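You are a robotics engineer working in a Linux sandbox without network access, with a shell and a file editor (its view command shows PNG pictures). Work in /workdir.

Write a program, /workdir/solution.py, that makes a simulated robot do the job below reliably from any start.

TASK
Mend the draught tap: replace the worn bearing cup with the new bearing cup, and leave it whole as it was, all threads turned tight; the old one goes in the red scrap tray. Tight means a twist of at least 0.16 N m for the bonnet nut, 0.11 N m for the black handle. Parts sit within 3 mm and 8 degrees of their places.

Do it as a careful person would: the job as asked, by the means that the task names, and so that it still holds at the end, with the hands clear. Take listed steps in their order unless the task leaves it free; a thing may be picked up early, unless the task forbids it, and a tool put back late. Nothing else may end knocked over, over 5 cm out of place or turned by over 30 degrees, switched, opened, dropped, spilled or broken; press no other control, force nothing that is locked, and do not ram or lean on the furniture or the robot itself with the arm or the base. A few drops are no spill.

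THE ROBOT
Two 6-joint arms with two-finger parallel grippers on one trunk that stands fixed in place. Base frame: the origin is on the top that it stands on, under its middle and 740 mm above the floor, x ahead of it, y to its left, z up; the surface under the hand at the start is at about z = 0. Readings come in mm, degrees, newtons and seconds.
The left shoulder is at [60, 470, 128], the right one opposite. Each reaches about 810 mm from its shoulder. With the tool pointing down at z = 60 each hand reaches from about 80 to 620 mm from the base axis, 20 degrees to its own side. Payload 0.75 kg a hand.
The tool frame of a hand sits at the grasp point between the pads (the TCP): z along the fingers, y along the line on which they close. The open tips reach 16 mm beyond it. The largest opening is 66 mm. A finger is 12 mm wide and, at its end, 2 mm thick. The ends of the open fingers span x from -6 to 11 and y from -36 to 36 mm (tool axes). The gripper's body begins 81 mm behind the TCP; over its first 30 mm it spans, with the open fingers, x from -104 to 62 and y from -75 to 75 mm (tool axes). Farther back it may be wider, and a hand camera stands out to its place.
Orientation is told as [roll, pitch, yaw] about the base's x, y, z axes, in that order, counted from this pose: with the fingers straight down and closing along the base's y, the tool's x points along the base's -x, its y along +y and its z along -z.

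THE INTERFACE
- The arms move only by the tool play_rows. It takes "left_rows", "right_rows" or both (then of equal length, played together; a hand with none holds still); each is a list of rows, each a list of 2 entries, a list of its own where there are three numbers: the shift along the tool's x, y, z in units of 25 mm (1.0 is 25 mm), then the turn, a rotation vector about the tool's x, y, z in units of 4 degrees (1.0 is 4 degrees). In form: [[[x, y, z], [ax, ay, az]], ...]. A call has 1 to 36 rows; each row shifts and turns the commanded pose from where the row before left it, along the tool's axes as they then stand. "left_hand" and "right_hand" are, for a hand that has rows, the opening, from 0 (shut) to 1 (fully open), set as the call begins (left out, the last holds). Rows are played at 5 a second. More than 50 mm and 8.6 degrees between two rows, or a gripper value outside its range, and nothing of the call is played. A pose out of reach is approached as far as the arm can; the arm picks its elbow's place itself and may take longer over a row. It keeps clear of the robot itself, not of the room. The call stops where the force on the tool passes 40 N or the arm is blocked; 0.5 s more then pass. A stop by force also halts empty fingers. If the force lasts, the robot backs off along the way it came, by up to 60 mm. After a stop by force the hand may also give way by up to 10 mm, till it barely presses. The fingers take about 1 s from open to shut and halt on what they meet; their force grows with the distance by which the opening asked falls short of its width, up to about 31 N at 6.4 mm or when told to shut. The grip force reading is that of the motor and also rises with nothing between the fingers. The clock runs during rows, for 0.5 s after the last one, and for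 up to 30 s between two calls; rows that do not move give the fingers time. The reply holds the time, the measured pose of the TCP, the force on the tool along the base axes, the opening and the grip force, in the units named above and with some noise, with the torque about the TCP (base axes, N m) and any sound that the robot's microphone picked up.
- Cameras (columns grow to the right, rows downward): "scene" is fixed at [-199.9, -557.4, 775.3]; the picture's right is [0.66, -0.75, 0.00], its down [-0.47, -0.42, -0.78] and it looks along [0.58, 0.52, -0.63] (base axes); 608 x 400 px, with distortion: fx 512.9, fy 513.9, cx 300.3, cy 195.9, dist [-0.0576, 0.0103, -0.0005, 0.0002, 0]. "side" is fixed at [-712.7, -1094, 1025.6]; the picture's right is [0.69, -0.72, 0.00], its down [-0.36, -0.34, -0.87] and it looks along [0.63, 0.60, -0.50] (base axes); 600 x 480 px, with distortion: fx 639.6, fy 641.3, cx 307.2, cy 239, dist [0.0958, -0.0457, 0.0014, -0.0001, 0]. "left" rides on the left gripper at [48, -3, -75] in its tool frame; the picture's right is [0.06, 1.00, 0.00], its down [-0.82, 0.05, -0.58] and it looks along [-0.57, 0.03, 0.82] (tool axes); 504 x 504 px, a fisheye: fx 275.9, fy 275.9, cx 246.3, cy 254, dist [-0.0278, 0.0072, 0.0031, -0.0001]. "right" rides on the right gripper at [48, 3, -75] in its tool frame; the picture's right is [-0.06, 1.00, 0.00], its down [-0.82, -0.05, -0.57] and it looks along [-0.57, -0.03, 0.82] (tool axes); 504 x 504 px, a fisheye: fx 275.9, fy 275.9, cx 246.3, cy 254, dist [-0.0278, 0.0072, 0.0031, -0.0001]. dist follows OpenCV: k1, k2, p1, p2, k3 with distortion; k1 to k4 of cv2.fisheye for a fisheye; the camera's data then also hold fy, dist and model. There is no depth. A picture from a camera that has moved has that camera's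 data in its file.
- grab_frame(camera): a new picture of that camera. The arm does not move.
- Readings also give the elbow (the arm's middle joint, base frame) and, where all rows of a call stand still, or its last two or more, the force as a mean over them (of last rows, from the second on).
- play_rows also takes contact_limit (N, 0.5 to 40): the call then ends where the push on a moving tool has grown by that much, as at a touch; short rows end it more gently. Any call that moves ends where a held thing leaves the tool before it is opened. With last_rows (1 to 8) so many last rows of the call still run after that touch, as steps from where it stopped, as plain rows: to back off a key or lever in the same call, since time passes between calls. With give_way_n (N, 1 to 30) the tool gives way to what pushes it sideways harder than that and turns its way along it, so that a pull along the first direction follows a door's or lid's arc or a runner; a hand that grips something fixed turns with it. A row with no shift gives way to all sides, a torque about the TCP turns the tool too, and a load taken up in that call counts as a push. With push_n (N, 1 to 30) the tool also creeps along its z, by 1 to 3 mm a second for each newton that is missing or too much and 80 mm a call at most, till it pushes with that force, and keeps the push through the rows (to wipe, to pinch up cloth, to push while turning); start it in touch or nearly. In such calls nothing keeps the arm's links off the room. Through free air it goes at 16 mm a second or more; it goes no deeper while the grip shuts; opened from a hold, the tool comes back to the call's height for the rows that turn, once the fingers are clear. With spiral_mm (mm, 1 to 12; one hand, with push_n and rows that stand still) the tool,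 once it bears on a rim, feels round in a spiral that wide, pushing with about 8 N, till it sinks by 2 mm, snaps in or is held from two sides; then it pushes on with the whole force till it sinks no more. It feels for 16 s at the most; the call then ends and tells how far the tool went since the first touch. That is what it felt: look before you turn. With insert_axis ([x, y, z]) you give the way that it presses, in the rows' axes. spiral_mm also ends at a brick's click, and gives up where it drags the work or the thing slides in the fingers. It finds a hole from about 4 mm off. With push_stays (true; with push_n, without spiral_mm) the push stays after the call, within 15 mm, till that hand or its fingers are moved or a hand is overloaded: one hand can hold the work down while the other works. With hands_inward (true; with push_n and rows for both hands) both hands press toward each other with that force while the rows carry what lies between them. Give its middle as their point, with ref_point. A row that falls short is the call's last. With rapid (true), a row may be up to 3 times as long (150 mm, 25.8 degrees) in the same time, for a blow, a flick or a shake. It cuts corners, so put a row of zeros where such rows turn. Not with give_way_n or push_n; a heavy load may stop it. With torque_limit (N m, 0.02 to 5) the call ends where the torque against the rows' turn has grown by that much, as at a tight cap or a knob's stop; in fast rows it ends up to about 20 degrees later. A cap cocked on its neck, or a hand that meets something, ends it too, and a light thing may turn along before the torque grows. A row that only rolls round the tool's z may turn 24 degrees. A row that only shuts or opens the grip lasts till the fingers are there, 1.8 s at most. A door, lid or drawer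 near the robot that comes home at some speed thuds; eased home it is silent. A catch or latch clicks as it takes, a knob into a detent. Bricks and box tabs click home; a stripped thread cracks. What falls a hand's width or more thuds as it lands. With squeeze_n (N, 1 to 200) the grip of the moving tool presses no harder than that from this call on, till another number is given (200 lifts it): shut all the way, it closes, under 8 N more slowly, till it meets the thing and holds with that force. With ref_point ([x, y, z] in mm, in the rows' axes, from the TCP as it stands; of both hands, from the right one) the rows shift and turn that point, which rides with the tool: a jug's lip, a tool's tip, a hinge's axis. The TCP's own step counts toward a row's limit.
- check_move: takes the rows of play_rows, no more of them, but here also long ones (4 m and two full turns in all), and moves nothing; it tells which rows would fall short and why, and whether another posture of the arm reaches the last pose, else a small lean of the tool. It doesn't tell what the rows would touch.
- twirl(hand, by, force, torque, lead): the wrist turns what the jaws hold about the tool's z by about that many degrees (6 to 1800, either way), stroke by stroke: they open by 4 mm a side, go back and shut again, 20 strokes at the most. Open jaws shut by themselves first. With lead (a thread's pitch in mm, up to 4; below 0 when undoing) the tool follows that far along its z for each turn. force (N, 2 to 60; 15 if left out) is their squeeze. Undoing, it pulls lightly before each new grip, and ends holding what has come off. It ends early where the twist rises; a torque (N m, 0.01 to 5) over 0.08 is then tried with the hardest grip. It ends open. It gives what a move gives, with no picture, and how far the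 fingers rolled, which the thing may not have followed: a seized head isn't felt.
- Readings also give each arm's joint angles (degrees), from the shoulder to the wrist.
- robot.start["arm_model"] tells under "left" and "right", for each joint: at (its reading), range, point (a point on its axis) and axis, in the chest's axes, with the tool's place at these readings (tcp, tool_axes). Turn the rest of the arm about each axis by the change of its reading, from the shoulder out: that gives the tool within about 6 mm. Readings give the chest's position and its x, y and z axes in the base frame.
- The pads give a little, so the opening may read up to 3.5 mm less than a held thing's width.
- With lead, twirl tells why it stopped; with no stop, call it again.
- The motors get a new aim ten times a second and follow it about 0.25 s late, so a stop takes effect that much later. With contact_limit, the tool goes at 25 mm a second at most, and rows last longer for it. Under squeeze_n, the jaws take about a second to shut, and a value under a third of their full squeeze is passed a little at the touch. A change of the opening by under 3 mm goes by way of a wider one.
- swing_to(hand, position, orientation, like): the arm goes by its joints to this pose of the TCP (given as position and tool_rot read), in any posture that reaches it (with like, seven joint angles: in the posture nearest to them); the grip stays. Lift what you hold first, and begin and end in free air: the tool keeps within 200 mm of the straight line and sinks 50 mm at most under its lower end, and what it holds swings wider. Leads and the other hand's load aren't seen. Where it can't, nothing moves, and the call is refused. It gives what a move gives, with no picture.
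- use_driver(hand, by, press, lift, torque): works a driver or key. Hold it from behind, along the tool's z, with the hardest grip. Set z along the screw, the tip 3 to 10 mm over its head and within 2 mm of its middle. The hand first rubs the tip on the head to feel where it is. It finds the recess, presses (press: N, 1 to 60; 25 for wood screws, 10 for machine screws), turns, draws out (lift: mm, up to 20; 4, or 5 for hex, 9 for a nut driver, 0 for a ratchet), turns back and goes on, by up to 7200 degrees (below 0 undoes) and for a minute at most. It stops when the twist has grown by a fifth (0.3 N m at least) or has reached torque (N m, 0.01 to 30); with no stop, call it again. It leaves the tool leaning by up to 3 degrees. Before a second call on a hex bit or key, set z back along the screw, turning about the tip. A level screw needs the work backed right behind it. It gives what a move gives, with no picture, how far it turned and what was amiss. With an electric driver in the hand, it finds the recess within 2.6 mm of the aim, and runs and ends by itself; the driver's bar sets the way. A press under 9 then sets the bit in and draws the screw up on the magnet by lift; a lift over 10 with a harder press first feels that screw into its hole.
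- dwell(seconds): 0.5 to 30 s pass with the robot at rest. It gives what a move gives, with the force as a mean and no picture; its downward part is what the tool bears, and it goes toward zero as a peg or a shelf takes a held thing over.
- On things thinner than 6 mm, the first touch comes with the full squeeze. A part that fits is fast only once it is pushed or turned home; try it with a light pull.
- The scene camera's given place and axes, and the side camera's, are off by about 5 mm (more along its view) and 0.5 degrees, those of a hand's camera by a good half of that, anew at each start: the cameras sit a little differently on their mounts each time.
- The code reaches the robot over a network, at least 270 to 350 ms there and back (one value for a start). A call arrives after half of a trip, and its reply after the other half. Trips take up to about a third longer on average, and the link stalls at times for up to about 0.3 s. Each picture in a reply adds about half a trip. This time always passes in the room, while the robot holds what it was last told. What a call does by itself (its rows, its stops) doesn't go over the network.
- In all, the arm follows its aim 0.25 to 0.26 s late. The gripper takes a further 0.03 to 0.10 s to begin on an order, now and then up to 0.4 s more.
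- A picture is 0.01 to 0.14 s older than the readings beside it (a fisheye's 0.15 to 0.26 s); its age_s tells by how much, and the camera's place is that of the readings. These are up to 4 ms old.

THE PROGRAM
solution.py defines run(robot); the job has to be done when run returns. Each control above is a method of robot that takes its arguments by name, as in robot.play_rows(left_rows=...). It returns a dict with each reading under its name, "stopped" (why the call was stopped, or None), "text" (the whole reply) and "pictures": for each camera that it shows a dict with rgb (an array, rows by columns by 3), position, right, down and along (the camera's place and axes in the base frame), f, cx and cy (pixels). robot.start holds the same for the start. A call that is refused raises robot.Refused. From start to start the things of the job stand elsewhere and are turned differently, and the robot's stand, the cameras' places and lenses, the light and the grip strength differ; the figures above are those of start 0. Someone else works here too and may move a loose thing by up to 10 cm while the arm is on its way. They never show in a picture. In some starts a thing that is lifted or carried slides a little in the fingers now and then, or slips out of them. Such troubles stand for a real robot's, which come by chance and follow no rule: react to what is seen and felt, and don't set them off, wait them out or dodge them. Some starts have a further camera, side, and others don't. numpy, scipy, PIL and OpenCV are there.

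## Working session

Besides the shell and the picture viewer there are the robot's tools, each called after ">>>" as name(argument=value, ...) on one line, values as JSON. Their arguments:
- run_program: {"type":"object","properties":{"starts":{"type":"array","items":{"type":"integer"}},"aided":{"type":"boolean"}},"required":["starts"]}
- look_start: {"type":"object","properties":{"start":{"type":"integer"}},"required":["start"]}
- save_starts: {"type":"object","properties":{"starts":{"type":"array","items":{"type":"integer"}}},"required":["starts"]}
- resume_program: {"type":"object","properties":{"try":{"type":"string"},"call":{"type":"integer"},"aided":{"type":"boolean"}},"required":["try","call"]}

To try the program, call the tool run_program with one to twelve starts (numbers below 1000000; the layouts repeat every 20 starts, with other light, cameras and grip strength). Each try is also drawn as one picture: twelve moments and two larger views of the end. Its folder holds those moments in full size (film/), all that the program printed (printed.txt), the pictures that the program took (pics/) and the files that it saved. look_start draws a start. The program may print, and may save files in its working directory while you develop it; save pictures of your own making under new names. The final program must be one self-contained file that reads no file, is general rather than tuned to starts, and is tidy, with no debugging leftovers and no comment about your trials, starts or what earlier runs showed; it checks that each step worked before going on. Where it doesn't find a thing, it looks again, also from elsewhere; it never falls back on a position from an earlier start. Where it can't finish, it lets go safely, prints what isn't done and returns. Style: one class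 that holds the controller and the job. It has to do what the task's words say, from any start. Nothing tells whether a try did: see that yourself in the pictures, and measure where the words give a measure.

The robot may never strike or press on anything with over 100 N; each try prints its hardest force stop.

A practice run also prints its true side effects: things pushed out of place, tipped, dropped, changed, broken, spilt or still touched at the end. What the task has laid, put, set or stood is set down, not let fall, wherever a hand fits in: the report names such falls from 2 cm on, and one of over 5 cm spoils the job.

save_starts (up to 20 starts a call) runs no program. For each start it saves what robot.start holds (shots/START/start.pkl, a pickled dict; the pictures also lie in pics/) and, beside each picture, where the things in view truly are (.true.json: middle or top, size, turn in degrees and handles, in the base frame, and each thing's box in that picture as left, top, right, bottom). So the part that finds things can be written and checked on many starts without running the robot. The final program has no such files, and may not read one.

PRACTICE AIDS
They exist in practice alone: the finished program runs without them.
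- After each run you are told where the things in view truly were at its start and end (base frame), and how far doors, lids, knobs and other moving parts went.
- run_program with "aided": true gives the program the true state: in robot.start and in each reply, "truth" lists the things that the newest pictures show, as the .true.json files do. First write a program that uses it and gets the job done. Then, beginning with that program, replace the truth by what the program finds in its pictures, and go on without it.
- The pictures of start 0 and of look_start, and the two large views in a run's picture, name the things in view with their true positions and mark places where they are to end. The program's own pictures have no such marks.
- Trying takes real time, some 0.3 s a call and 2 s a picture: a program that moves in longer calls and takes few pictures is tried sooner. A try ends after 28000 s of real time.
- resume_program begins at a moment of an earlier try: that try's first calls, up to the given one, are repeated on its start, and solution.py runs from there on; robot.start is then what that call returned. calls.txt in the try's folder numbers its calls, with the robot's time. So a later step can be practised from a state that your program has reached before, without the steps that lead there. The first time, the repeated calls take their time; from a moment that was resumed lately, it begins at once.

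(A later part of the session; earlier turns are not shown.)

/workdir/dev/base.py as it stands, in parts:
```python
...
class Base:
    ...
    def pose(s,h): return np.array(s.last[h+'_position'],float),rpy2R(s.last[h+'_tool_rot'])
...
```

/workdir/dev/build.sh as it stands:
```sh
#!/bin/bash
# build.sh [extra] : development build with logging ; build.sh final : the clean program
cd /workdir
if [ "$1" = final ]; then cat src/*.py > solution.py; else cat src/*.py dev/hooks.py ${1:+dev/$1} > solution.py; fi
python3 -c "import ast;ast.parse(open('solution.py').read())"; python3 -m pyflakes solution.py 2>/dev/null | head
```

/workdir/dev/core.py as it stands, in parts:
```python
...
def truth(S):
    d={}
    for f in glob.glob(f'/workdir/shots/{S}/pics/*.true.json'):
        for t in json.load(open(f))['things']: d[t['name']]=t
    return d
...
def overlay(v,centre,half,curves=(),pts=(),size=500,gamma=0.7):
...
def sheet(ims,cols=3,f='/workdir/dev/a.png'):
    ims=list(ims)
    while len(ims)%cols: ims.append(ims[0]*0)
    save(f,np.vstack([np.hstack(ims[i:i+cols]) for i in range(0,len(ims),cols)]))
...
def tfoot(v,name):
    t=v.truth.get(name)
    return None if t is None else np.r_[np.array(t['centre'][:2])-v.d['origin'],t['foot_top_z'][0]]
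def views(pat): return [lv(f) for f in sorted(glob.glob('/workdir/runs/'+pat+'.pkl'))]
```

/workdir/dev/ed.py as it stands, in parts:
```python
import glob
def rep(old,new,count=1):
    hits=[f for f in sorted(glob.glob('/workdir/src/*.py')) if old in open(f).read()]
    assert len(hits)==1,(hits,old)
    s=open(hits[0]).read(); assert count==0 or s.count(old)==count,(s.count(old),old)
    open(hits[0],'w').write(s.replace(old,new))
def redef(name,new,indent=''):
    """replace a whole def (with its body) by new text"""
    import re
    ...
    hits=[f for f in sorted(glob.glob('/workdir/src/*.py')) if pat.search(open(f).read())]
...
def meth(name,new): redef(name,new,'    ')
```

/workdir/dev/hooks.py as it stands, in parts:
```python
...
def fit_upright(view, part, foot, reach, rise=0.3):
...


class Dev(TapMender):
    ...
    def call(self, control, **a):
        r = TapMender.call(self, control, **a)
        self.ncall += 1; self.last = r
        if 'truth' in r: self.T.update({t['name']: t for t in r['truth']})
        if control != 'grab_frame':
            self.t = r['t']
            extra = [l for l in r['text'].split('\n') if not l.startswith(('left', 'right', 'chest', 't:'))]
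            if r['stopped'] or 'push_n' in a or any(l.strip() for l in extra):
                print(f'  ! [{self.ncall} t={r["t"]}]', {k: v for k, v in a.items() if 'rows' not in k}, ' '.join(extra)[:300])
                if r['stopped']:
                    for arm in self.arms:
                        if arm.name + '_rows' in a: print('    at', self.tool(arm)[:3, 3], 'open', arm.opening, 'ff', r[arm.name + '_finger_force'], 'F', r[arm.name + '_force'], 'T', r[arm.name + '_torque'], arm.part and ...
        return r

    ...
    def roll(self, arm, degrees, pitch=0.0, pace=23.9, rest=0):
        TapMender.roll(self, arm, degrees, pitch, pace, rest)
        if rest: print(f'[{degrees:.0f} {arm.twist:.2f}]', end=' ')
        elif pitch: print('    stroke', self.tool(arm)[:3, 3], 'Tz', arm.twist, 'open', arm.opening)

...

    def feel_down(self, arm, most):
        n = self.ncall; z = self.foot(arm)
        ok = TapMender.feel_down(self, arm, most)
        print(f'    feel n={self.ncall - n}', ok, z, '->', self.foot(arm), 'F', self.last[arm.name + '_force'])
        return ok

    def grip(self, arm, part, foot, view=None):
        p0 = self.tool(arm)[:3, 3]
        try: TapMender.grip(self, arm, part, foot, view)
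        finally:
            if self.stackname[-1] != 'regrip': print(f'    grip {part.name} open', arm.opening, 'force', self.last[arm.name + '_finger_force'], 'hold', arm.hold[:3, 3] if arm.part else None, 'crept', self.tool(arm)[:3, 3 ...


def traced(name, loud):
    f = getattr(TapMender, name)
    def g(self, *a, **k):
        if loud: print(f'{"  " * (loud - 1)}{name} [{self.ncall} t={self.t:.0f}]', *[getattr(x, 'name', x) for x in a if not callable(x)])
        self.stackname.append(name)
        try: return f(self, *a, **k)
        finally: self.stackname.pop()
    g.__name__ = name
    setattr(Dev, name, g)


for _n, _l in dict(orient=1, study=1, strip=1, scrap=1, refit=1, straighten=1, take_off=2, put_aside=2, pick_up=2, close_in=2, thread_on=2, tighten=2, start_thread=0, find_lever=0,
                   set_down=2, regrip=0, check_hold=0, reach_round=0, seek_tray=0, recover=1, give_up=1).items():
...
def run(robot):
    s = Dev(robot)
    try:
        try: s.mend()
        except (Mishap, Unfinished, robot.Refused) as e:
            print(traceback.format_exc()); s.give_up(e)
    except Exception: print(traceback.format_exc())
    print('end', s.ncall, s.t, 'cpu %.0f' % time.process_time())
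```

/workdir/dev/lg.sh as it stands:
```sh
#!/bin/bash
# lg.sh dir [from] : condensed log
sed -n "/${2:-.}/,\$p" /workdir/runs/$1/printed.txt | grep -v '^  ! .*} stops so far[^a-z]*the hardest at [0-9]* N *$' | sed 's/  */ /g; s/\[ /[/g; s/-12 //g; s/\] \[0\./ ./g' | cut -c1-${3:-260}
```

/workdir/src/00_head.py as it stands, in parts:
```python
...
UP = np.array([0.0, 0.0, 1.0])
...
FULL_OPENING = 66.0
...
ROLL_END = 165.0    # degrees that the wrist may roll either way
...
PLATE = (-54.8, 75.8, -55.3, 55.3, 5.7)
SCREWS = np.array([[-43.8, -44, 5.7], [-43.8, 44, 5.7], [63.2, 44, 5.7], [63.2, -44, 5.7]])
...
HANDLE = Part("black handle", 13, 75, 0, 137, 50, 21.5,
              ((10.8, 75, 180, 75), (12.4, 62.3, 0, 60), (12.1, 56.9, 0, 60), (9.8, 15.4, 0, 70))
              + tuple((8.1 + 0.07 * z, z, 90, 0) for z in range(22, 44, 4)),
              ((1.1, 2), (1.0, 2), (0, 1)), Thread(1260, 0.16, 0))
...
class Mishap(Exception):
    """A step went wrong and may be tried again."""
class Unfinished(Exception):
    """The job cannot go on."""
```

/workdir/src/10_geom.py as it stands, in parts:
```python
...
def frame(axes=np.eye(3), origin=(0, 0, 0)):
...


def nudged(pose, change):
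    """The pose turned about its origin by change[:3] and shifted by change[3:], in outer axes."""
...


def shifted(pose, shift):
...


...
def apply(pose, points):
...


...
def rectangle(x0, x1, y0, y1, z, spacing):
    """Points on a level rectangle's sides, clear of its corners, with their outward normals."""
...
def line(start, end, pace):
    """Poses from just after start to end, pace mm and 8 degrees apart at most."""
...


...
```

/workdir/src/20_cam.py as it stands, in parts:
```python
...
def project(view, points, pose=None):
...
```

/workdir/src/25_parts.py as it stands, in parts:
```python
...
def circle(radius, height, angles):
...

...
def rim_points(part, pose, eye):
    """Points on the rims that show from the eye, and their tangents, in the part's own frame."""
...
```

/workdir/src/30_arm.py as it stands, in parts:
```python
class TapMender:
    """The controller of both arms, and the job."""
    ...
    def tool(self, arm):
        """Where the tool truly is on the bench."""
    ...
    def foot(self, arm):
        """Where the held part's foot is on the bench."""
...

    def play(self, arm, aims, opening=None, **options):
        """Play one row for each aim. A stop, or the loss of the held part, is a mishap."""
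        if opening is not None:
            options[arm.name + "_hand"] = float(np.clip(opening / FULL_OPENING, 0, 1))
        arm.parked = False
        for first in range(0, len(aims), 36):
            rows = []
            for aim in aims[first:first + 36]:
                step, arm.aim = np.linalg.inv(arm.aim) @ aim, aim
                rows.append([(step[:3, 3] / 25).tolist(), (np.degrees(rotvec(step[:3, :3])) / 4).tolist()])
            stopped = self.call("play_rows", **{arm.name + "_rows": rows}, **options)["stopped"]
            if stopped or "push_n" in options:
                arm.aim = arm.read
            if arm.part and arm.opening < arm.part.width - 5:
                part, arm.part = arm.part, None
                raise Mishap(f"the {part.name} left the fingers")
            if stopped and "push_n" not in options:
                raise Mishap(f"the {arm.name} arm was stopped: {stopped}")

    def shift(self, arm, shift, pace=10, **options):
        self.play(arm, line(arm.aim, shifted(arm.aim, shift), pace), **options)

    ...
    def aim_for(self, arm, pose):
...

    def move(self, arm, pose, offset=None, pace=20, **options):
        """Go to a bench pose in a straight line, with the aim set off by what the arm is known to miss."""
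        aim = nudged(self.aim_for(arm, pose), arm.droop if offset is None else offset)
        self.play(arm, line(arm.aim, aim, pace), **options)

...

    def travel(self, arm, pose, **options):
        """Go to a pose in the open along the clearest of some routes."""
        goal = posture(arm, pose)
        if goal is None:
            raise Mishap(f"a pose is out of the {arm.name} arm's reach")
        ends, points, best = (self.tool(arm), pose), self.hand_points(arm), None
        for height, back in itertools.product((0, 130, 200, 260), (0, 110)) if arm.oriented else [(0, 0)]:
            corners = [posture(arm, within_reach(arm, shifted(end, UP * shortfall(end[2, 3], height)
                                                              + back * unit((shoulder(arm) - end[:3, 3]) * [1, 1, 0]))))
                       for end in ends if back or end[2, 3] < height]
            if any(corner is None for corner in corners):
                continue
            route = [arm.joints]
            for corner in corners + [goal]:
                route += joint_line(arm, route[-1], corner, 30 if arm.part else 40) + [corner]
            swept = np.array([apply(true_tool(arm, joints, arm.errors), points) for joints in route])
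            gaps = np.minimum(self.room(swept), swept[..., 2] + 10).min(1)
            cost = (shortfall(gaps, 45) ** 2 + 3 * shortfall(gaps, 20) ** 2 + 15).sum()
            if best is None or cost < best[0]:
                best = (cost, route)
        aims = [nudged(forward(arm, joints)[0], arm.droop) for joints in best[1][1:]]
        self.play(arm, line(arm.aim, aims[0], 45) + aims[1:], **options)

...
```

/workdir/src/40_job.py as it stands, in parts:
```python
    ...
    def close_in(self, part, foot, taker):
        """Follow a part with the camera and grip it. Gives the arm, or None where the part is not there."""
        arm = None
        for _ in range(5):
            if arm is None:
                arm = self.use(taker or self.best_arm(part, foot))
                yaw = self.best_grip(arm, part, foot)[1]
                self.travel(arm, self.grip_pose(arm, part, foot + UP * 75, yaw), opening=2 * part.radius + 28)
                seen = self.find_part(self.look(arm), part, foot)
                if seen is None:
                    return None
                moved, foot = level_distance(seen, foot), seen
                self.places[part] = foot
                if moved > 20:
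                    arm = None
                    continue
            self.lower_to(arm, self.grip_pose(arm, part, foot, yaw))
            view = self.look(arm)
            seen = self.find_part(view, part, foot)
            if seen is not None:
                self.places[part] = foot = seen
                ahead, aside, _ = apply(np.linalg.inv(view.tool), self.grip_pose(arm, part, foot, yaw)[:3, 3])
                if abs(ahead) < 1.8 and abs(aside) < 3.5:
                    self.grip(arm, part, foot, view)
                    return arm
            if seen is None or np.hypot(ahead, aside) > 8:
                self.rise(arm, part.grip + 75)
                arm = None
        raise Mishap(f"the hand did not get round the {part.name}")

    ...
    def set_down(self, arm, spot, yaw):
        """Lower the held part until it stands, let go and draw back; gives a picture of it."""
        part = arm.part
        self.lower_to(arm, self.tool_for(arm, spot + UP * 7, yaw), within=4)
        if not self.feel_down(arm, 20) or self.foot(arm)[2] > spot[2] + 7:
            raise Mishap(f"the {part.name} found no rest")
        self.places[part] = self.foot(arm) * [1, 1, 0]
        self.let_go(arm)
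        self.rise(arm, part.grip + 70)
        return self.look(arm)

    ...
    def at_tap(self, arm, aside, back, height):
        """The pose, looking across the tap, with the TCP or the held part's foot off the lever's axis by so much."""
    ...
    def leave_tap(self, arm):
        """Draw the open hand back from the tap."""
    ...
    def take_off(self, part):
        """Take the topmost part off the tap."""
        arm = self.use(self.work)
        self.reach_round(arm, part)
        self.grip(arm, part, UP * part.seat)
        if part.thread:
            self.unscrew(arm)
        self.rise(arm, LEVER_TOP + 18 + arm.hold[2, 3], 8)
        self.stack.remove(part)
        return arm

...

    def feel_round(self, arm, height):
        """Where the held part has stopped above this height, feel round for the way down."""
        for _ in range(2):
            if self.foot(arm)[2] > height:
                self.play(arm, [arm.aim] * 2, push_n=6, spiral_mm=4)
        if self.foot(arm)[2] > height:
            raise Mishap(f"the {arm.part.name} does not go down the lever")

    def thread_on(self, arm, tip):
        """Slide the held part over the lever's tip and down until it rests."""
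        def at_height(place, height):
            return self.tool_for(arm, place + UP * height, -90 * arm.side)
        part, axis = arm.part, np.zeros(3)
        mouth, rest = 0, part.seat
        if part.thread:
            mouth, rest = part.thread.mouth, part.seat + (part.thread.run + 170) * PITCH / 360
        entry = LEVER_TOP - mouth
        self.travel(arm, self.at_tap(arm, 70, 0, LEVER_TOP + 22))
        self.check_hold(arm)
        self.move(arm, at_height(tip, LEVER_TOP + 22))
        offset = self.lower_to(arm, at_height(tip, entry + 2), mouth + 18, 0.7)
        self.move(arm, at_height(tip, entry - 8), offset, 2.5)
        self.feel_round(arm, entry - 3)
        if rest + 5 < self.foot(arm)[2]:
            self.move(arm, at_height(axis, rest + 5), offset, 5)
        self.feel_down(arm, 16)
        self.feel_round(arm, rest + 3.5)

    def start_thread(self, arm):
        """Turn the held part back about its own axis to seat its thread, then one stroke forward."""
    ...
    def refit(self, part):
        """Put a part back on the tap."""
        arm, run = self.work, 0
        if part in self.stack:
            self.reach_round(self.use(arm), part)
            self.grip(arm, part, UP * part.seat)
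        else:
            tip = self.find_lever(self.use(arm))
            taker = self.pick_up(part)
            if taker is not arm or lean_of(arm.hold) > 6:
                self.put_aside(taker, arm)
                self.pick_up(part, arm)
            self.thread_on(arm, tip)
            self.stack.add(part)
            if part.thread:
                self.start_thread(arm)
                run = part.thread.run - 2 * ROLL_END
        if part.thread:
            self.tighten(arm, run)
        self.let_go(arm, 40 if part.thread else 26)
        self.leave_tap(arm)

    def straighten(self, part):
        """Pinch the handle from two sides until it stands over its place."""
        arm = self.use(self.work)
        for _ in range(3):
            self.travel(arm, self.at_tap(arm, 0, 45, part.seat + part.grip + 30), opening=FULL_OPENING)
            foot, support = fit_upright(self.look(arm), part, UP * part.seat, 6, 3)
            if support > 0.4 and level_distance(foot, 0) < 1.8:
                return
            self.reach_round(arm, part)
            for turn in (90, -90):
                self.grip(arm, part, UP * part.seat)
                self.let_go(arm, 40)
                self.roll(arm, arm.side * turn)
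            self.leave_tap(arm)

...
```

```bash
cd /workdir/dev && cat > e2.py <<'EOF'
from ed import *
meth('start_thread','')
rep('''            if part.thread:
                self.start_thread(arm)
                run = part.thread.run - 2 * ROLL_END
''','''            run = part.thread.run if part.thread else 0
''')
meth('feel_round','''
    def feel_round(self, arm, pose, height):
        """Where the held part has stopped above this height, press toward the pose in widening circles until it sinks."""
        aim, angles = nudged(self.aim_for(arm, pose), arm.droop), np.linspace(0, 2 * np.pi, 8, endpoint=False)
        radius = 2
        while radius < 9 and self.foot(arm)[2] > height:
            radius += 1
            self.play(arm, line(arm.aim, aim, 10)[:-1] + [shifted(aim, step) for step in circle(radius, 0, angles)])
        if radius > 2:
            self.play(arm, [shifted(aim, step) for step in circle(np.linspace(radius, 0, 16), 0, np.tile(angles, 2))])
        if self.foot(arm)[2] > height:
            raise Mishap(f"the {arm.part.name} does not go down the lever")
''')
rep('''        self.move(arm, at_height(tip, entry - 8), offset, 2.5)
        self.feel_round(arm, entry - 3)
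        if rest + 5 < self.foot(arm)[2]:
            self.move(arm, at_height(axis, rest + 5), offset, 5)
        self.feel_down(arm, 16)
        self.feel_round(arm, rest + 3.5)
''','''        self.move(arm, at_height(tip, entry - 9), offset, 2.5)
        self.feel_round(arm, at_height(tip, entry - 9), entry - 3.5)
        if rest + 5 < self.foot(arm)[2]:
            self.move(arm, at_height(axis, rest + 5), offset, 5)
        self.feel_down(arm, rest)
        self.feel_round(arm, at_height(axis, rest - 2), rest + 3.5)
''')
meth('feel_down','''
    def feel_down(self, arm, height):
        """Go on down in small steps until the held part rests, as it should at this height, then ease off."""
        heights, stalled = [self.foot(arm)[2]], 2
        while len(heights) <= stalled or heights[-1 - stalled] - heights[-1] > 1.6:
            self.shift(arm, -2.5 * UP)
            heights.append(self.foot(arm)[2])
            stalled = 2 if heights[-1] < height + 2.5 else 3
            if heights[-1] < height - 12:
                raise Mishap(f"the {arm.part.name} found no rest")
        self.shift(arm, 2 * stalled * UP)
''')
rep('''        if not self.feel_down(arm, 20) or self.foot(arm)[2] > spot[2] + 7:
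            raise Mishap(f"the {part.name} found no rest")
''','''        self.feel_down(arm, spot[2])
        if self.foot(arm)[2] > spot[2] + 7:
            raise Mishap(f"something is in the way of the {part.name}")
''')
rep('''            if stopped or "push_n" in options:''','''            if stopped:''')
rep('''            if stopped and "push_n" not in options:''','''            if stopped:''')
rep('''    def play(self, arm, aims, opening=None, **options):
        """Play one row for each aim. A stop, or the loss of the held part, is a mishap."""
        if opening is not None:
            options[arm.name + "_hand"] = float(np.clip(opening / FULL_OPENING, 0, 1))
''','''    def play(self, arm, aims, opening=None):
        """Play one row for each aim. A stop, or the loss of the held part, is a mishap."""
        options = {} if opening is None else {arm.name + "_hand": float(np.clip(opening / FULL_OPENING, 0, 1))}
''')
rep('''    def shift(self, arm, shift, pace=10, **options):
        self.play(arm, line(arm.aim, shifted(arm.aim, shift), pace), **options)''','''    def shift(self, arm, shift, pace=10):
        self.play(arm, line(arm.aim, shifted(arm.aim, shift), pace))''')
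rep('offset=None, pace=20, **options):','offset=None, pace=20):')
rep('self.play(arm, line(arm.aim, aim, pace), **options)','self.play(arm, line(arm.aim, aim, pace))')
rep('def travel(self, arm, pose, **options):','def travel(self, arm, pose, opening=None):')
rep('aims[1:], **options)','aims[1:], opening)')
rep('''                ahead, aside, _ = apply(''','''                ahead, aside, below = apply(''')
rep('if abs(ahead) < 1.8 and abs(aside) < 3.5:','if abs(ahead) < 1.8 and abs(aside) < 3.5 and abs(below) < 2.5:')
rep('''        arm = None
        for _ in range(5):
            if arm is None:''','''        arm = None
        for _ in range(7):
            if arm is None:''')
rep('part, UP * part.seat, 6, 3)','part, UP * part.seat, 6)')
EOF
python3 e2.py && python3 - <<'EOF'
s=open('/workdir/dev/hooks.py').read()
s=s.replace("'chest', 't:'))]","'chest', 't:', 'stops so far'))]")
s=s.replace('''    def grip(self, arm, part, foot, view=None):''','''    def feel_round(self, arm, pose, height):
        n = self.ncall; z = self.foot(arm)
        try: TapMender.feel_round(self, arm, pose, height)
        finally: print(f'    round n={self.ncall - n}', z, '->', self.foot(arm) if arm.part else None, 'F', self.last.get(arm.name + '_force'))

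    def tighten(self, arm, run):
        self.turned = 0
        try: TapMender.tighten(self, arm, run)
        finally: print('\\n    TURNED', round(self.turned), 'at', self.tool(arm)[:3, 3], [(k, self.T[k]['foot_top_z'][0], self.T[k]['yaw'], self.T[k]['tilt']) for k in (arm.part and arm.part.name, 'ball lever') if k in self.T])

    def grip(self, arm, part, foot, view=None):''')
s=s.replace("if rest: print(f'[{degrees:.0f} {arm.twist:.2f}]', end=' ')","if rest: print(f'{degrees:.0f}:{100 * arm.twist:.0f}'.replace('-12:', ''), end=' '); self.turned -= degrees")
s=s.replace("f = getattr(TapMender, name)","f = getattr(Dev, name)")
s=s.replace("print(f'    feel n={self.ncall - n}', ok, z,","print(f'    feel n={self.ncall - n}', z,")
open('/workdir/dev/hooks.py','w').write(s)
EOF
./build.sh; cat > q15.py <<'EOF'
from core import *
import sys
ims=[]
for v in views(sys.argv[1]+'/v*straighten'):
    P=HANDLE; foot,sup=fit_upright(v,P,UP*137,6); t=v.truth[P.name]
    print(v.name,foot,round(sup,2),tfoot(v,P.name),t['tilt'],v.tool[:3,3],v.pose[:3,3])
    pts,_=rim_points(P,frame(origin=foot),v.pose[:3,3])
    ims.append(overlay(v,project(v,UP*185),90,[project(v,pts+foot)],size=500,gamma=0.5))
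sheet(ims[:6],3)
EOF
python3 q15.py '02*'
```

```text
021s5/v682_r_straighten [  2.07   1.22 136.  ] 0.71 [  2.   1. 136.] 1 [ -0.68 -47.74 217.23] [ -3.87 -95.47 289.22]
021s5/v697_r_straighten [ -0.51   0.48 136.01] 0.83 [  0.   0. 137.] 0 [ -0.98 -47.29 220.22] [ -4.55 -94.95 292.23]
022s1/v641_l_straighten [ -0.35  -0.26 136.32] 0.76 [  0.   0. 137.] 0 [ -0.28  50.01 216.76] [ -4.51  97.15 288.38]
022s11/v723_l_straighten [  0.02   0.42 136.71] 0.73 [  0.   0. 137.] 0 [ -2.37  49.09 216.82] [ -4.12  97.06 289.9 ]
022s11/v737_l_straighten [ -0.15   0.04 136.57] 0.68 [  0.   0. 137.] 0 [ -0.89  47.27 218.34] [ -2.86  95.1  291.5 ]
022s11/v754_l_straighten [  0.1    0.03 136.64] 0.72 [  0.   0. 137.] 0 [ -0.72  46.97 219.73] [ -2.58  95.09 292.7 ]
```

View /workdir/dev/a.png

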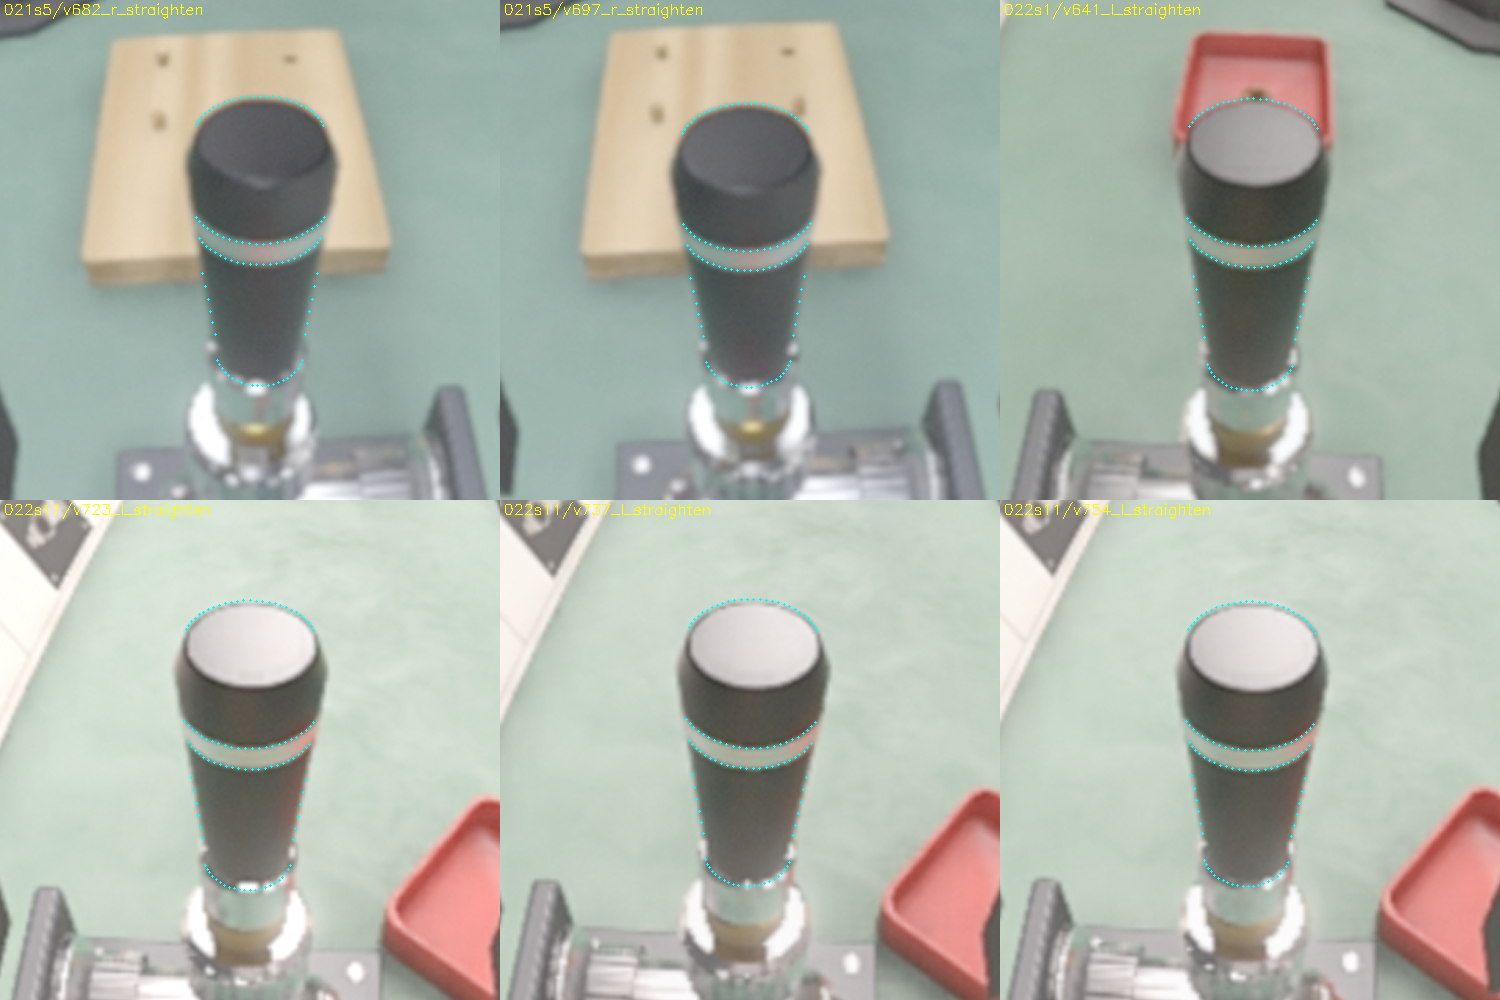

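```bash
cd /workdir/dev && cat > e2.py <<'EOF'
from ed import *
rep('''        for _ in range(3):
            self.travel(arm, self.at_tap(arm, 0, 45,''','''        for _ in range(4):
            self.travel(arm, self.at_tap(arm, 0, 45,''')
rep('''            self.leave_tap(arm)

    def free_hands''','''            self.leave_tap(arm)
        raise Unfinished(f"the {part.name} does not stand straight")

    def free_hands''')
EOF
python3 e2.py; python3 - <<'EOF'
s=open('/workdir/dev/hooks.py').read()
s=s.replace("print('end', s.ncall, s.t, 'cpu %.0f' % time.process_time())","print('\\n' * 40 + ' ' * 2500 + 'end', s.ncall, s.t, 'cpu %.0f' % time.process_time())")
open('/workdir/dev/hooks.py','w').write(s)
EOF
./build.sh; cat > sm.sh <<'EOF'
#!/bin/bash
# short summary of runs
for d in /workdir/runs/$1*; do echo "== $(basename $d)"; grep -h -A1 '^  ! ' $d/printed.txt | grep -v '^--' | cut -c1-250 | head -${2:-12}; grep -h 'Trying\|Giving\|Not done\|TURNED\|Error\|round n=[1-9]\|-> None\|fit black\|end [0-9]' $d/printed.txt | sed 's/  */ /g; s/\[ /[/g' | cut -c1-200; done
EOF
chmod +x sm.sh
```

```text
(no output)
```

>>> run_program(starts=[13,15,6,12], aided=true)

```text
start 13: the program ran to its end; ended at 300 s after 121 calls; force stops 1, the hardest at 49 N; side effects: none; picture: runs/023_start13/film.png
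truly, at the start (base frame, mm): new bearing cup middle [308.0, 131.0, 9.0], turned 32.0 degrees; brass collar middle [345.0, 20.0, 130.0], turned -90.0 degrees; bonnet nut middle [345.0, 20.0, 109.0], turned -90.0 degrees; black handle middle [345.0, 20.0, 174.0], turned -90.0 degrees; tap scrap top [344.0, -223.0, 4.0], turned -14.0 degrees; red scrap tray middle [344.0, -223.0, 14.0], turned -14.0 degrees; peg board middle [345.0, 270.0, 16.0], turned -90.0 degrees; leaflet middle [628.0, -177.0, 133.0], turned -92.0 degrees
truly, at the end (base frame, mm): new bearing cup middle [308.0, 131.0, 9.0], turned 32.0 degrees; brass collar middle [345.0, 20.0, 130.0], turned -99.0 degrees; bonnet nut middle [345.0, 20.0, 109.0], turned -90.0 degrees; black handle middle [345.0, 20.0, 175.0], turned -130.0 degrees; tap scrap top [344.0, -223.0, 4.0], turned -14.0 degrees; peg board middle [345.0, 270.0, 16.0], turned -90.0 degrees; red scrap tray middle [344.0, -223.0, 14.0], turned -14.0 degrees
                                                                                                                                                                                                                                                                                                                                                                                                                                                                                                                                                                                                                                                                                                                                                                                                                                                                                                                                                                                                                                                                                                                                                                                                                                                                                                                                                                                                                                        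                                                                                                                                                                                                                                                                                                                                                                                                                                                                                                                                                                                                                                                                                                                                                                                                                                                                                                                                                                                                                                                                                                                                       end 121 300.1 cpu 19

start 15: the program ran to its end; ended at 976 s after 471 calls; force stops 0; side effects: none; picture: runs/023_start15/film.png
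truly, at the start (base frame, mm): new bearing cup middle [331.0, 54.0, 9.0], turned -127.0 degrees; brass collar middle [345.0, -30.0, 130.0], turned -90.0 degrees; bonnet nut middle [345.0, -30.0, 109.0], turned -90.0 degrees; black handle middle [345.0, -30.0, 174.0], turned -90.0 degrees; tap scrap top [223.0, -132.0, 4.0], turned 97.0 degrees; red scrap tray middle [223.0, -132.0, 14.0], turned 97.0 degrees; peg board middle [345.0, 220.0, 16.0], turned -90.0 degrees; leaflet middle [528.0, -318.0, 133.0], turned -82.0 degrees
truly, at the end (base frame, mm): new bearing cup middle [345.0, -30.0, 103.0], turned -122.0 degrees; brass collar middle [345.0, -30.0, 130.0], turned -106.0 degrees; bonnet nut middle [345.0, -30.0, 109.0], turned 27.0 degrees; black handle middle [345.0, -30.0, 174.0], turned -28.0 degrees; worn bearing cup middle [221.0, -129.0, 13.0], turned -71.0 degrees; tap scrap top [223.0, -132.0, 4.0], turned 97.0 degrees; leaflet middle [528.0, -318.0, 133.0], turned -82.0 degrees; peg board middle [345.0, 220.0, 16.0], turned -90.0 degrees; red scrap tray middle [223.0, -132.0, 14.0], turned 97.0 degrees
                                                                                                                                                                                                                                                                                                                                                                                                                                                                                                                                                                                                                                                                                                                                                                                                                                                                                                                                                                                                                                                                                                                                                                                                                                                                                                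                                                                                                                                                                                                                                                                                                                                                                                                                                                                                                                                                                                                                                                                                                                                                                                                                                                                                                                                                                                                                                                                                                                                                                                                                                                                               end 471 975.7 cpu 62

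start 6: the program ran to its end; ended at 1172 s after 542 calls; force stops 0; side effects: none; picture: runs/023_start6/film.png
truly, at the start (base frame, mm): new bearing cup middle [381.0, -69.0, 9.0], turned 105.0 degrees; brass collar middle [345.0, 70.0, 130.0], turned -90.0 degrees; bonnet nut middle [345.0, 70.0, 109.0], turned -90.0 degrees; black handle middle [345.0, 70.0, 174.0], turned -90.0 degrees; tap scrap top [355.0, -220.0, 4.0], turned -90.0 degrees; peg board middle [345.0, 320.0, 16.0], turned -90.0 degrees; red scrap tray middle [355.0, -220.0, 14.0], turned -90.0 degrees; leaflet middle [597.0, -78.0, 133.0], turned -77.0 degrees
truly, at the end (base frame, mm): new bearing cup middle [345.0, 70.0, 103.0], turned 176.0 degrees; brass collar middle [345.0, 70.0, 130.0], turned -107.0 degrees; bonnet nut middle [345.0, 70.0, 109.0], turned -40.0 degrees; black handle middle [345.0, 70.0, 174.0], turned -94.0 degrees; worn bearing cup middle [356.0, -218.0, 13.0], turned -131.0 degrees; tap scrap top [355.0, -220.0, 4.0], turned -90.0 degrees; peg board middle [345.0, 320.0, 16.0], turned -90.0 degrees; red scrap tray middle [355.0, -220.0, 14.0], turned -90.0 degrees
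                                                                                                                                                                                                                                                                                                                                                                                                                                                                                                                                                                                                                                                                                                                                                                                                                                                                                                                                                                                                                                                                                                                                                                                                                                                                                                                                                                                                                                                                                                                                                                                                                                                                                                                                                                                                                                                                                                                                                                                                                                                                                                                                                                                                                                                                                                                                                                                                                                                                                                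                                                                              end 542 1172.1 cpu 75

start 12: the program ran to its end; ended at 1022 s after 487 calls; force stops 0; side effects: none; picture: runs/023_start12/film.png
truly, at the start (base frame, mm): new bearing cup middle [249.0, -122.0, 9.0], turned -133.0 degrees; brass collar middle [245.0, -30.0, 130.0], turned -90.0 degrees; bonnet nut middle [245.0, -30.0, 109.0], turned -90.0 degrees; black handle middle [245.0, -30.0, 174.0], turned -90.0 degrees; tap scrap top [206.0, -290.0, 4.0], turned 140.0 degrees; leaflet middle [474.0, -260.0, 133.0], turned -106.0 degrees; red scrap tray middle [206.0, -290.0, 14.0], turned 140.0 degrees; peg board middle [245.0, 220.0, 16.0], turned -90.0 degrees
truly, at the end (base frame, mm): new bearing cup middle [245.0, -30.0, 103.0], turned -50.0 degrees; brass collar middle [245.0, -30.0, 130.0], turned 28.0 degrees; bonnet nut middle [245.0, -30.0, 109.0], turned 9.0 degrees; black handle middle [245.0, -30.0, 174.0], turned -38.0 degrees; worn bearing cup middle [208.0, -287.0, 13.0], turned -136.0 degrees; tap scrap top [206.0, -290.0, 4.0], turned 140.0 degrees; red scrap tray middle [206.0, -290.0, 14.0], turned 140.0 degrees; leaflet middle [474.0, -260.0, 133.0], turned -106.0 degrees; peg board middle [245.0, 220.0, 16.0], turned -90.0 degrees
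                                                                                                                                                                                                                                                                                                                                                                                                                                                                                                                                                                                                                                                                                                                                                                                                                                                                                                                                                                                                                                                                                                                                                                                                                                                                                                                                                                                                                                                                                                                                                                                                                                                                                                                                                                                                                                                                                                                                                                                                                                                                                                                                                                                                                                                                                                                                                                                                                                                                                                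                                                                              end 487 1021.8 cpu 65
```

```bash
cd /workdir && dev/sm.sh 023; dev/lg.sh 023_start13 | head -60
```

```text
== 023_start12
 round n=2 [0. 2.6 101.5] -> [-0.5 0.7 99.6] F [-0.1, 0.1, 0.8]
 TURNED 1084 at [0.2 -0.7 115.1] [('bonnet nut', 93.0, 8.0, 0), ('ball lever', 72.0, -90.0, 0)]
Trying again: the brass collar left the fingers.
 TURNED 1472 at [-0.4 0. 183.6] [('black handle', 137.0, -39.0, 0), ('ball lever', 72.0, -90.0, 0)]
 fit black handle [-0.3 0.9 135.9] sup 0.82 [245.0, -30.0, 174.0] 0 -38.0
 end 487 1021.8 cpu 65
== 023_start13
  ! [66 t=165.3] {} stopped in row 4 (left hand): the arm was blocked (hand on something outside); the commanded pose is now the measured one
    at [  6.5 -10.3 188.2] open 48.4 ff 0.0 F [-4.8, 6.6, -3.4] T [-0.03, -0.02, 0.05] None
  ! [92 t=226.5] {} stopped in row 8 (left hand): the force on the tool passed its limit at 49 N (the readings are from after the stop); the commanded pose is now the measured one
    at [ 17.1 -11.7 189.9] open 18.1 ff 33.2 F [-2.2, 3.2, -0.5] T [-0.05, -0.03, 0.04] {'name': 'black handle', 'centre': [348.0, 18.0, 175.0], 'size': [26.0, 26.0, 75.0], 'yaw': 69.0, 'tilt': 3, 'foot_top_z': [137.0, 213.0]}
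Trying again: the fingers did not close on the black handle.
Trying again: the fingers did not close on the black handle.
Trying again: the left arm was stopped: stopped in row 4 (left hand): the arm was blocked (hand on something outside); the commanded pose is now the measured one.
Trying again: the left arm was stopped: stopped in row 8 (left hand): the force on the tool passed its limit at 49 N (the readings are from after the stop); the commanded pose is now the measured one.
Trying again: the fingers did not close on the black handle.
Giving up: the fingers did not close on the black handle.
Not done: strip the black handle, strip the brass collar, strip the bonnet nut, strip the friction washer, scrap the worn bearing cup, refit the new bearing cup, refit the friction washer, refit the b
 end 121 300.1 cpu 19
== 023_start15
 round n=2 [-1.2 0.9 103.2] -> [-0.2 0.1 99.2] F [-0.2, -0.9, -1.2]
 TURNED 1080 at [0.5 -0.9 115.2] [('bonnet nut', 93.0, 27.0, 0), ('ball lever', 72.0, -87.0, 0)]
 TURNED 1472 at [-0.1 0.2 183.2] [('black handle', 136.0, -28.0, 0), ('ball lever', 72.0, -87.0, 0)]
 fit black handle [-0.3 0.6 136.3] sup 0.77 [345.0, -30.0, 174.0] 0 -28.0
 end 471 975.7 cpu 62
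== 023_start6
 round n=8 [2.7 -1.7 151.5] -> [-0.4 2.4 137.8] F [-1.5, 3.4, -3.4]
 round n=4 [1.8 -1.3 103.7] -> [0. 0.7 96.8] F [-3.9, 3.5, 1.6]
 TURNED 1080 at [-1.4 -0.3 114.6] [('bonnet nut', 93.0, -40.0, 0), ('ball lever', 72.0, -90.0, 0)]
 TURNED 1468 at [0.3 0.1 183.1] [('black handle', 137.0, -95.0, 0), ('ball lever', 72.0, -95.0, 0)]
 fit black handle [-0. -0.1 136.5] sup 0.77 [345.0, 70.0, 174.0] 0 -94.0
 end 542 1172.1 cpu 75
orient [0 t=0] left
orient [7 t=12] right
study [15 t=34] left
(40, 1.1) (47, 1.0) (56, 1.8) (45, 0.3) (38, 0.7) (39, 0.3) strip [27 t=55] black handle
 take_off [27 t=55] black handle
 grip black handle open 20.0 force 32.4 hold [-8.7 0. 46.1] crept [18.1 7.1 0.5]
Trying again: the fingers did not close on the black handle.
recover [38 t=96] black handle
strip [52 t=130] black handle
 take_off [52 t=130] black handle
 grip black handle open 21.2 force 32.8 hold [-8.2 0. 52.8] crept [19. 5.9 -0.4]
Trying again: the fingers did not close on the black handle.
recover [63 t=158] black handle
 ! [66 t=165.3] {} stopped in row 4 (left hand): the arm was blocked (hand on something outside); the commanded pose is now the measured one
 at [6.5 -10.3 188.2] open 48.4 ff 0.0 F [-4.8, 6.6, -3.4] T [-0.03, -0.02, 0.05] None
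Trying again: the left arm was stopped: stopped in row 4 (left hand): the arm was blocked (hand on something outside); the commanded pose is now the measured one.
recover [66 t=165] black handle
strip [80 t=196] black handle
 take_off [80 t=196] black handle
 grip black handle open 19.7 force 33.0 hold [-10.6 0. 49.7] crept [16.8 8.5 -0.4]
 ! [92 t=226.5] {} stopped in row 8 (left hand): the force on the tool passed its limit at 49 N (the readings are from after the stop); the commanded pose is now the measured one
 at [17.1 -11.7 189.9] open 18.1 ff 33.2 F [-2.2, 3.2, -0.5] T [-0.05, -0.03, 0.04] {'name': 'black handle', 'centre': [348.0, 18.0, 175.0], 'size': [26.0, 26.0, 75.0], 'yaw': 69.0, 'tilt': 3, 'foot_top_z': [137.0, 213.0]}
Trying again: the left arm was stopped: stopped in row 8 (left hand): the force on the tool passed its limit at 49 N (the readings are from after the stop); the commanded pose is now the measured one.
recover [92 t=226] black handle
strip [106 t=259] black handle
 take_off [106 t=259] black handle
 grip black handle open 20.0 force 33.1 hold [-10. 0. 50.3] crept [16.4 8.6 0.4]
Trying again: the fingers did not close on the black handle.
Traceback (most recent call last):
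 File "solution.py", line 1584, in run
 try: s.mend()
 ~~~~~~^^
 File "solution.py", line 1425, in mend
 self.attempt(*self.steps[0])
 ~~~~~~~~~~~~^^^^^^^^^^^^^^^^
 File "solution.py", line 1416, in attempt
 raise Unfinished(trouble)
<run_path>.Unfinished: the fingers did not close on the black handle

give_up [117 t=287] the fingers did not close on the black handle
Giving up: the fingers did not close on the black handle.
Not done: strip the black handle, strip the brass collar, strip the bonnet nut, strip the friction washer, scrap the worn bearing cup, refit the new bearing cup, refit the friction washer, refit the bonnet nut, refit the brass collar, refit the black handle, s
```

```bash
cd /workdir/dev && cat > q16.py <<'EOF'
from core import *
import sys
ims=[]
for v in (views(sys.argv[1]+'/v*study')+views(sys.argv[1]+'/v*reach_round'))[:8]:
    pts,_=rectangle(*PLATE,6)
    hp,_=rim_points(HANDLE,frame(origin=UP*137),v.pose[:3,3])
    print(v.name,v.tool[:3,3],np.degrees(v.d['errors'][:6]),v.d['errors'][9:12],v.d['errors'][19:])
    ims.append(overlay(v,np.array([252,252]),252,[project(v,pts),project(v,hp+UP*137)],[project(v,SCREWS)],size=400))
sheet(ims,4)
EOF
python3 q16.py '023*13'
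```

```text
023s13/v017_l_study [  91.72 -132.61  231.31] [-0.16 -0.03  0.11  1.12 -0.4  -2.92] [-0.75  0.73  1.78] [-13.32 -13.4    2.34]
023s13/v019_l_study [  98.38 -142.79  107.91] [-0.17  0.04  0.08  1.3  -0.36 -2.8 ] [-0.76  0.71  1.78] [-13.72 -14.48   1.36]
023s13/v021_l_study [158.79 -28.9  156.34] [-0.05  0.43 -0.38  1.29 -0.3  -2.69] [-0.79  0.66  1.76] [-12.49 -17.09   0.69]
023s13/v023_l_study [126.1  -89.67 217.65] [-0.14  0.42 -0.37  1.29 -0.27 -2.65] [-0.8   0.65  1.75] [-11.84 -16.44   0.79]
023s13/v025_l_study [ -15.84 -163.82  140.18] [-0.14  0.55 -0.34  1.36 -0.22 -2.54] [-0.81  0.64  1.74] [-12.03 -16.37   0.7 ]
023s13/v027_l_study [   1.67 -160.12  221.71] [-0.17  0.51 -0.4   1.34 -0.2  -2.56] [-0.81  0.65  1.74] [-11.78 -16.23   0.65]
023s13/v030_l_reach_round [  1.4    2.4  177.11] [-0.21  0.56 -0.39  1.34 -0.23 -2.53] [-0.83  0.63  1.73] [-11.34 -15.75   0.73]
023s13/v044_l_reach_round [  1.58  -0.14 182.19] [-0.22  0.54 -0.38  1.35 -0.24 -2.56] [-0.83  0.62  1.73] [-11.46 -15.75   0.79]
```

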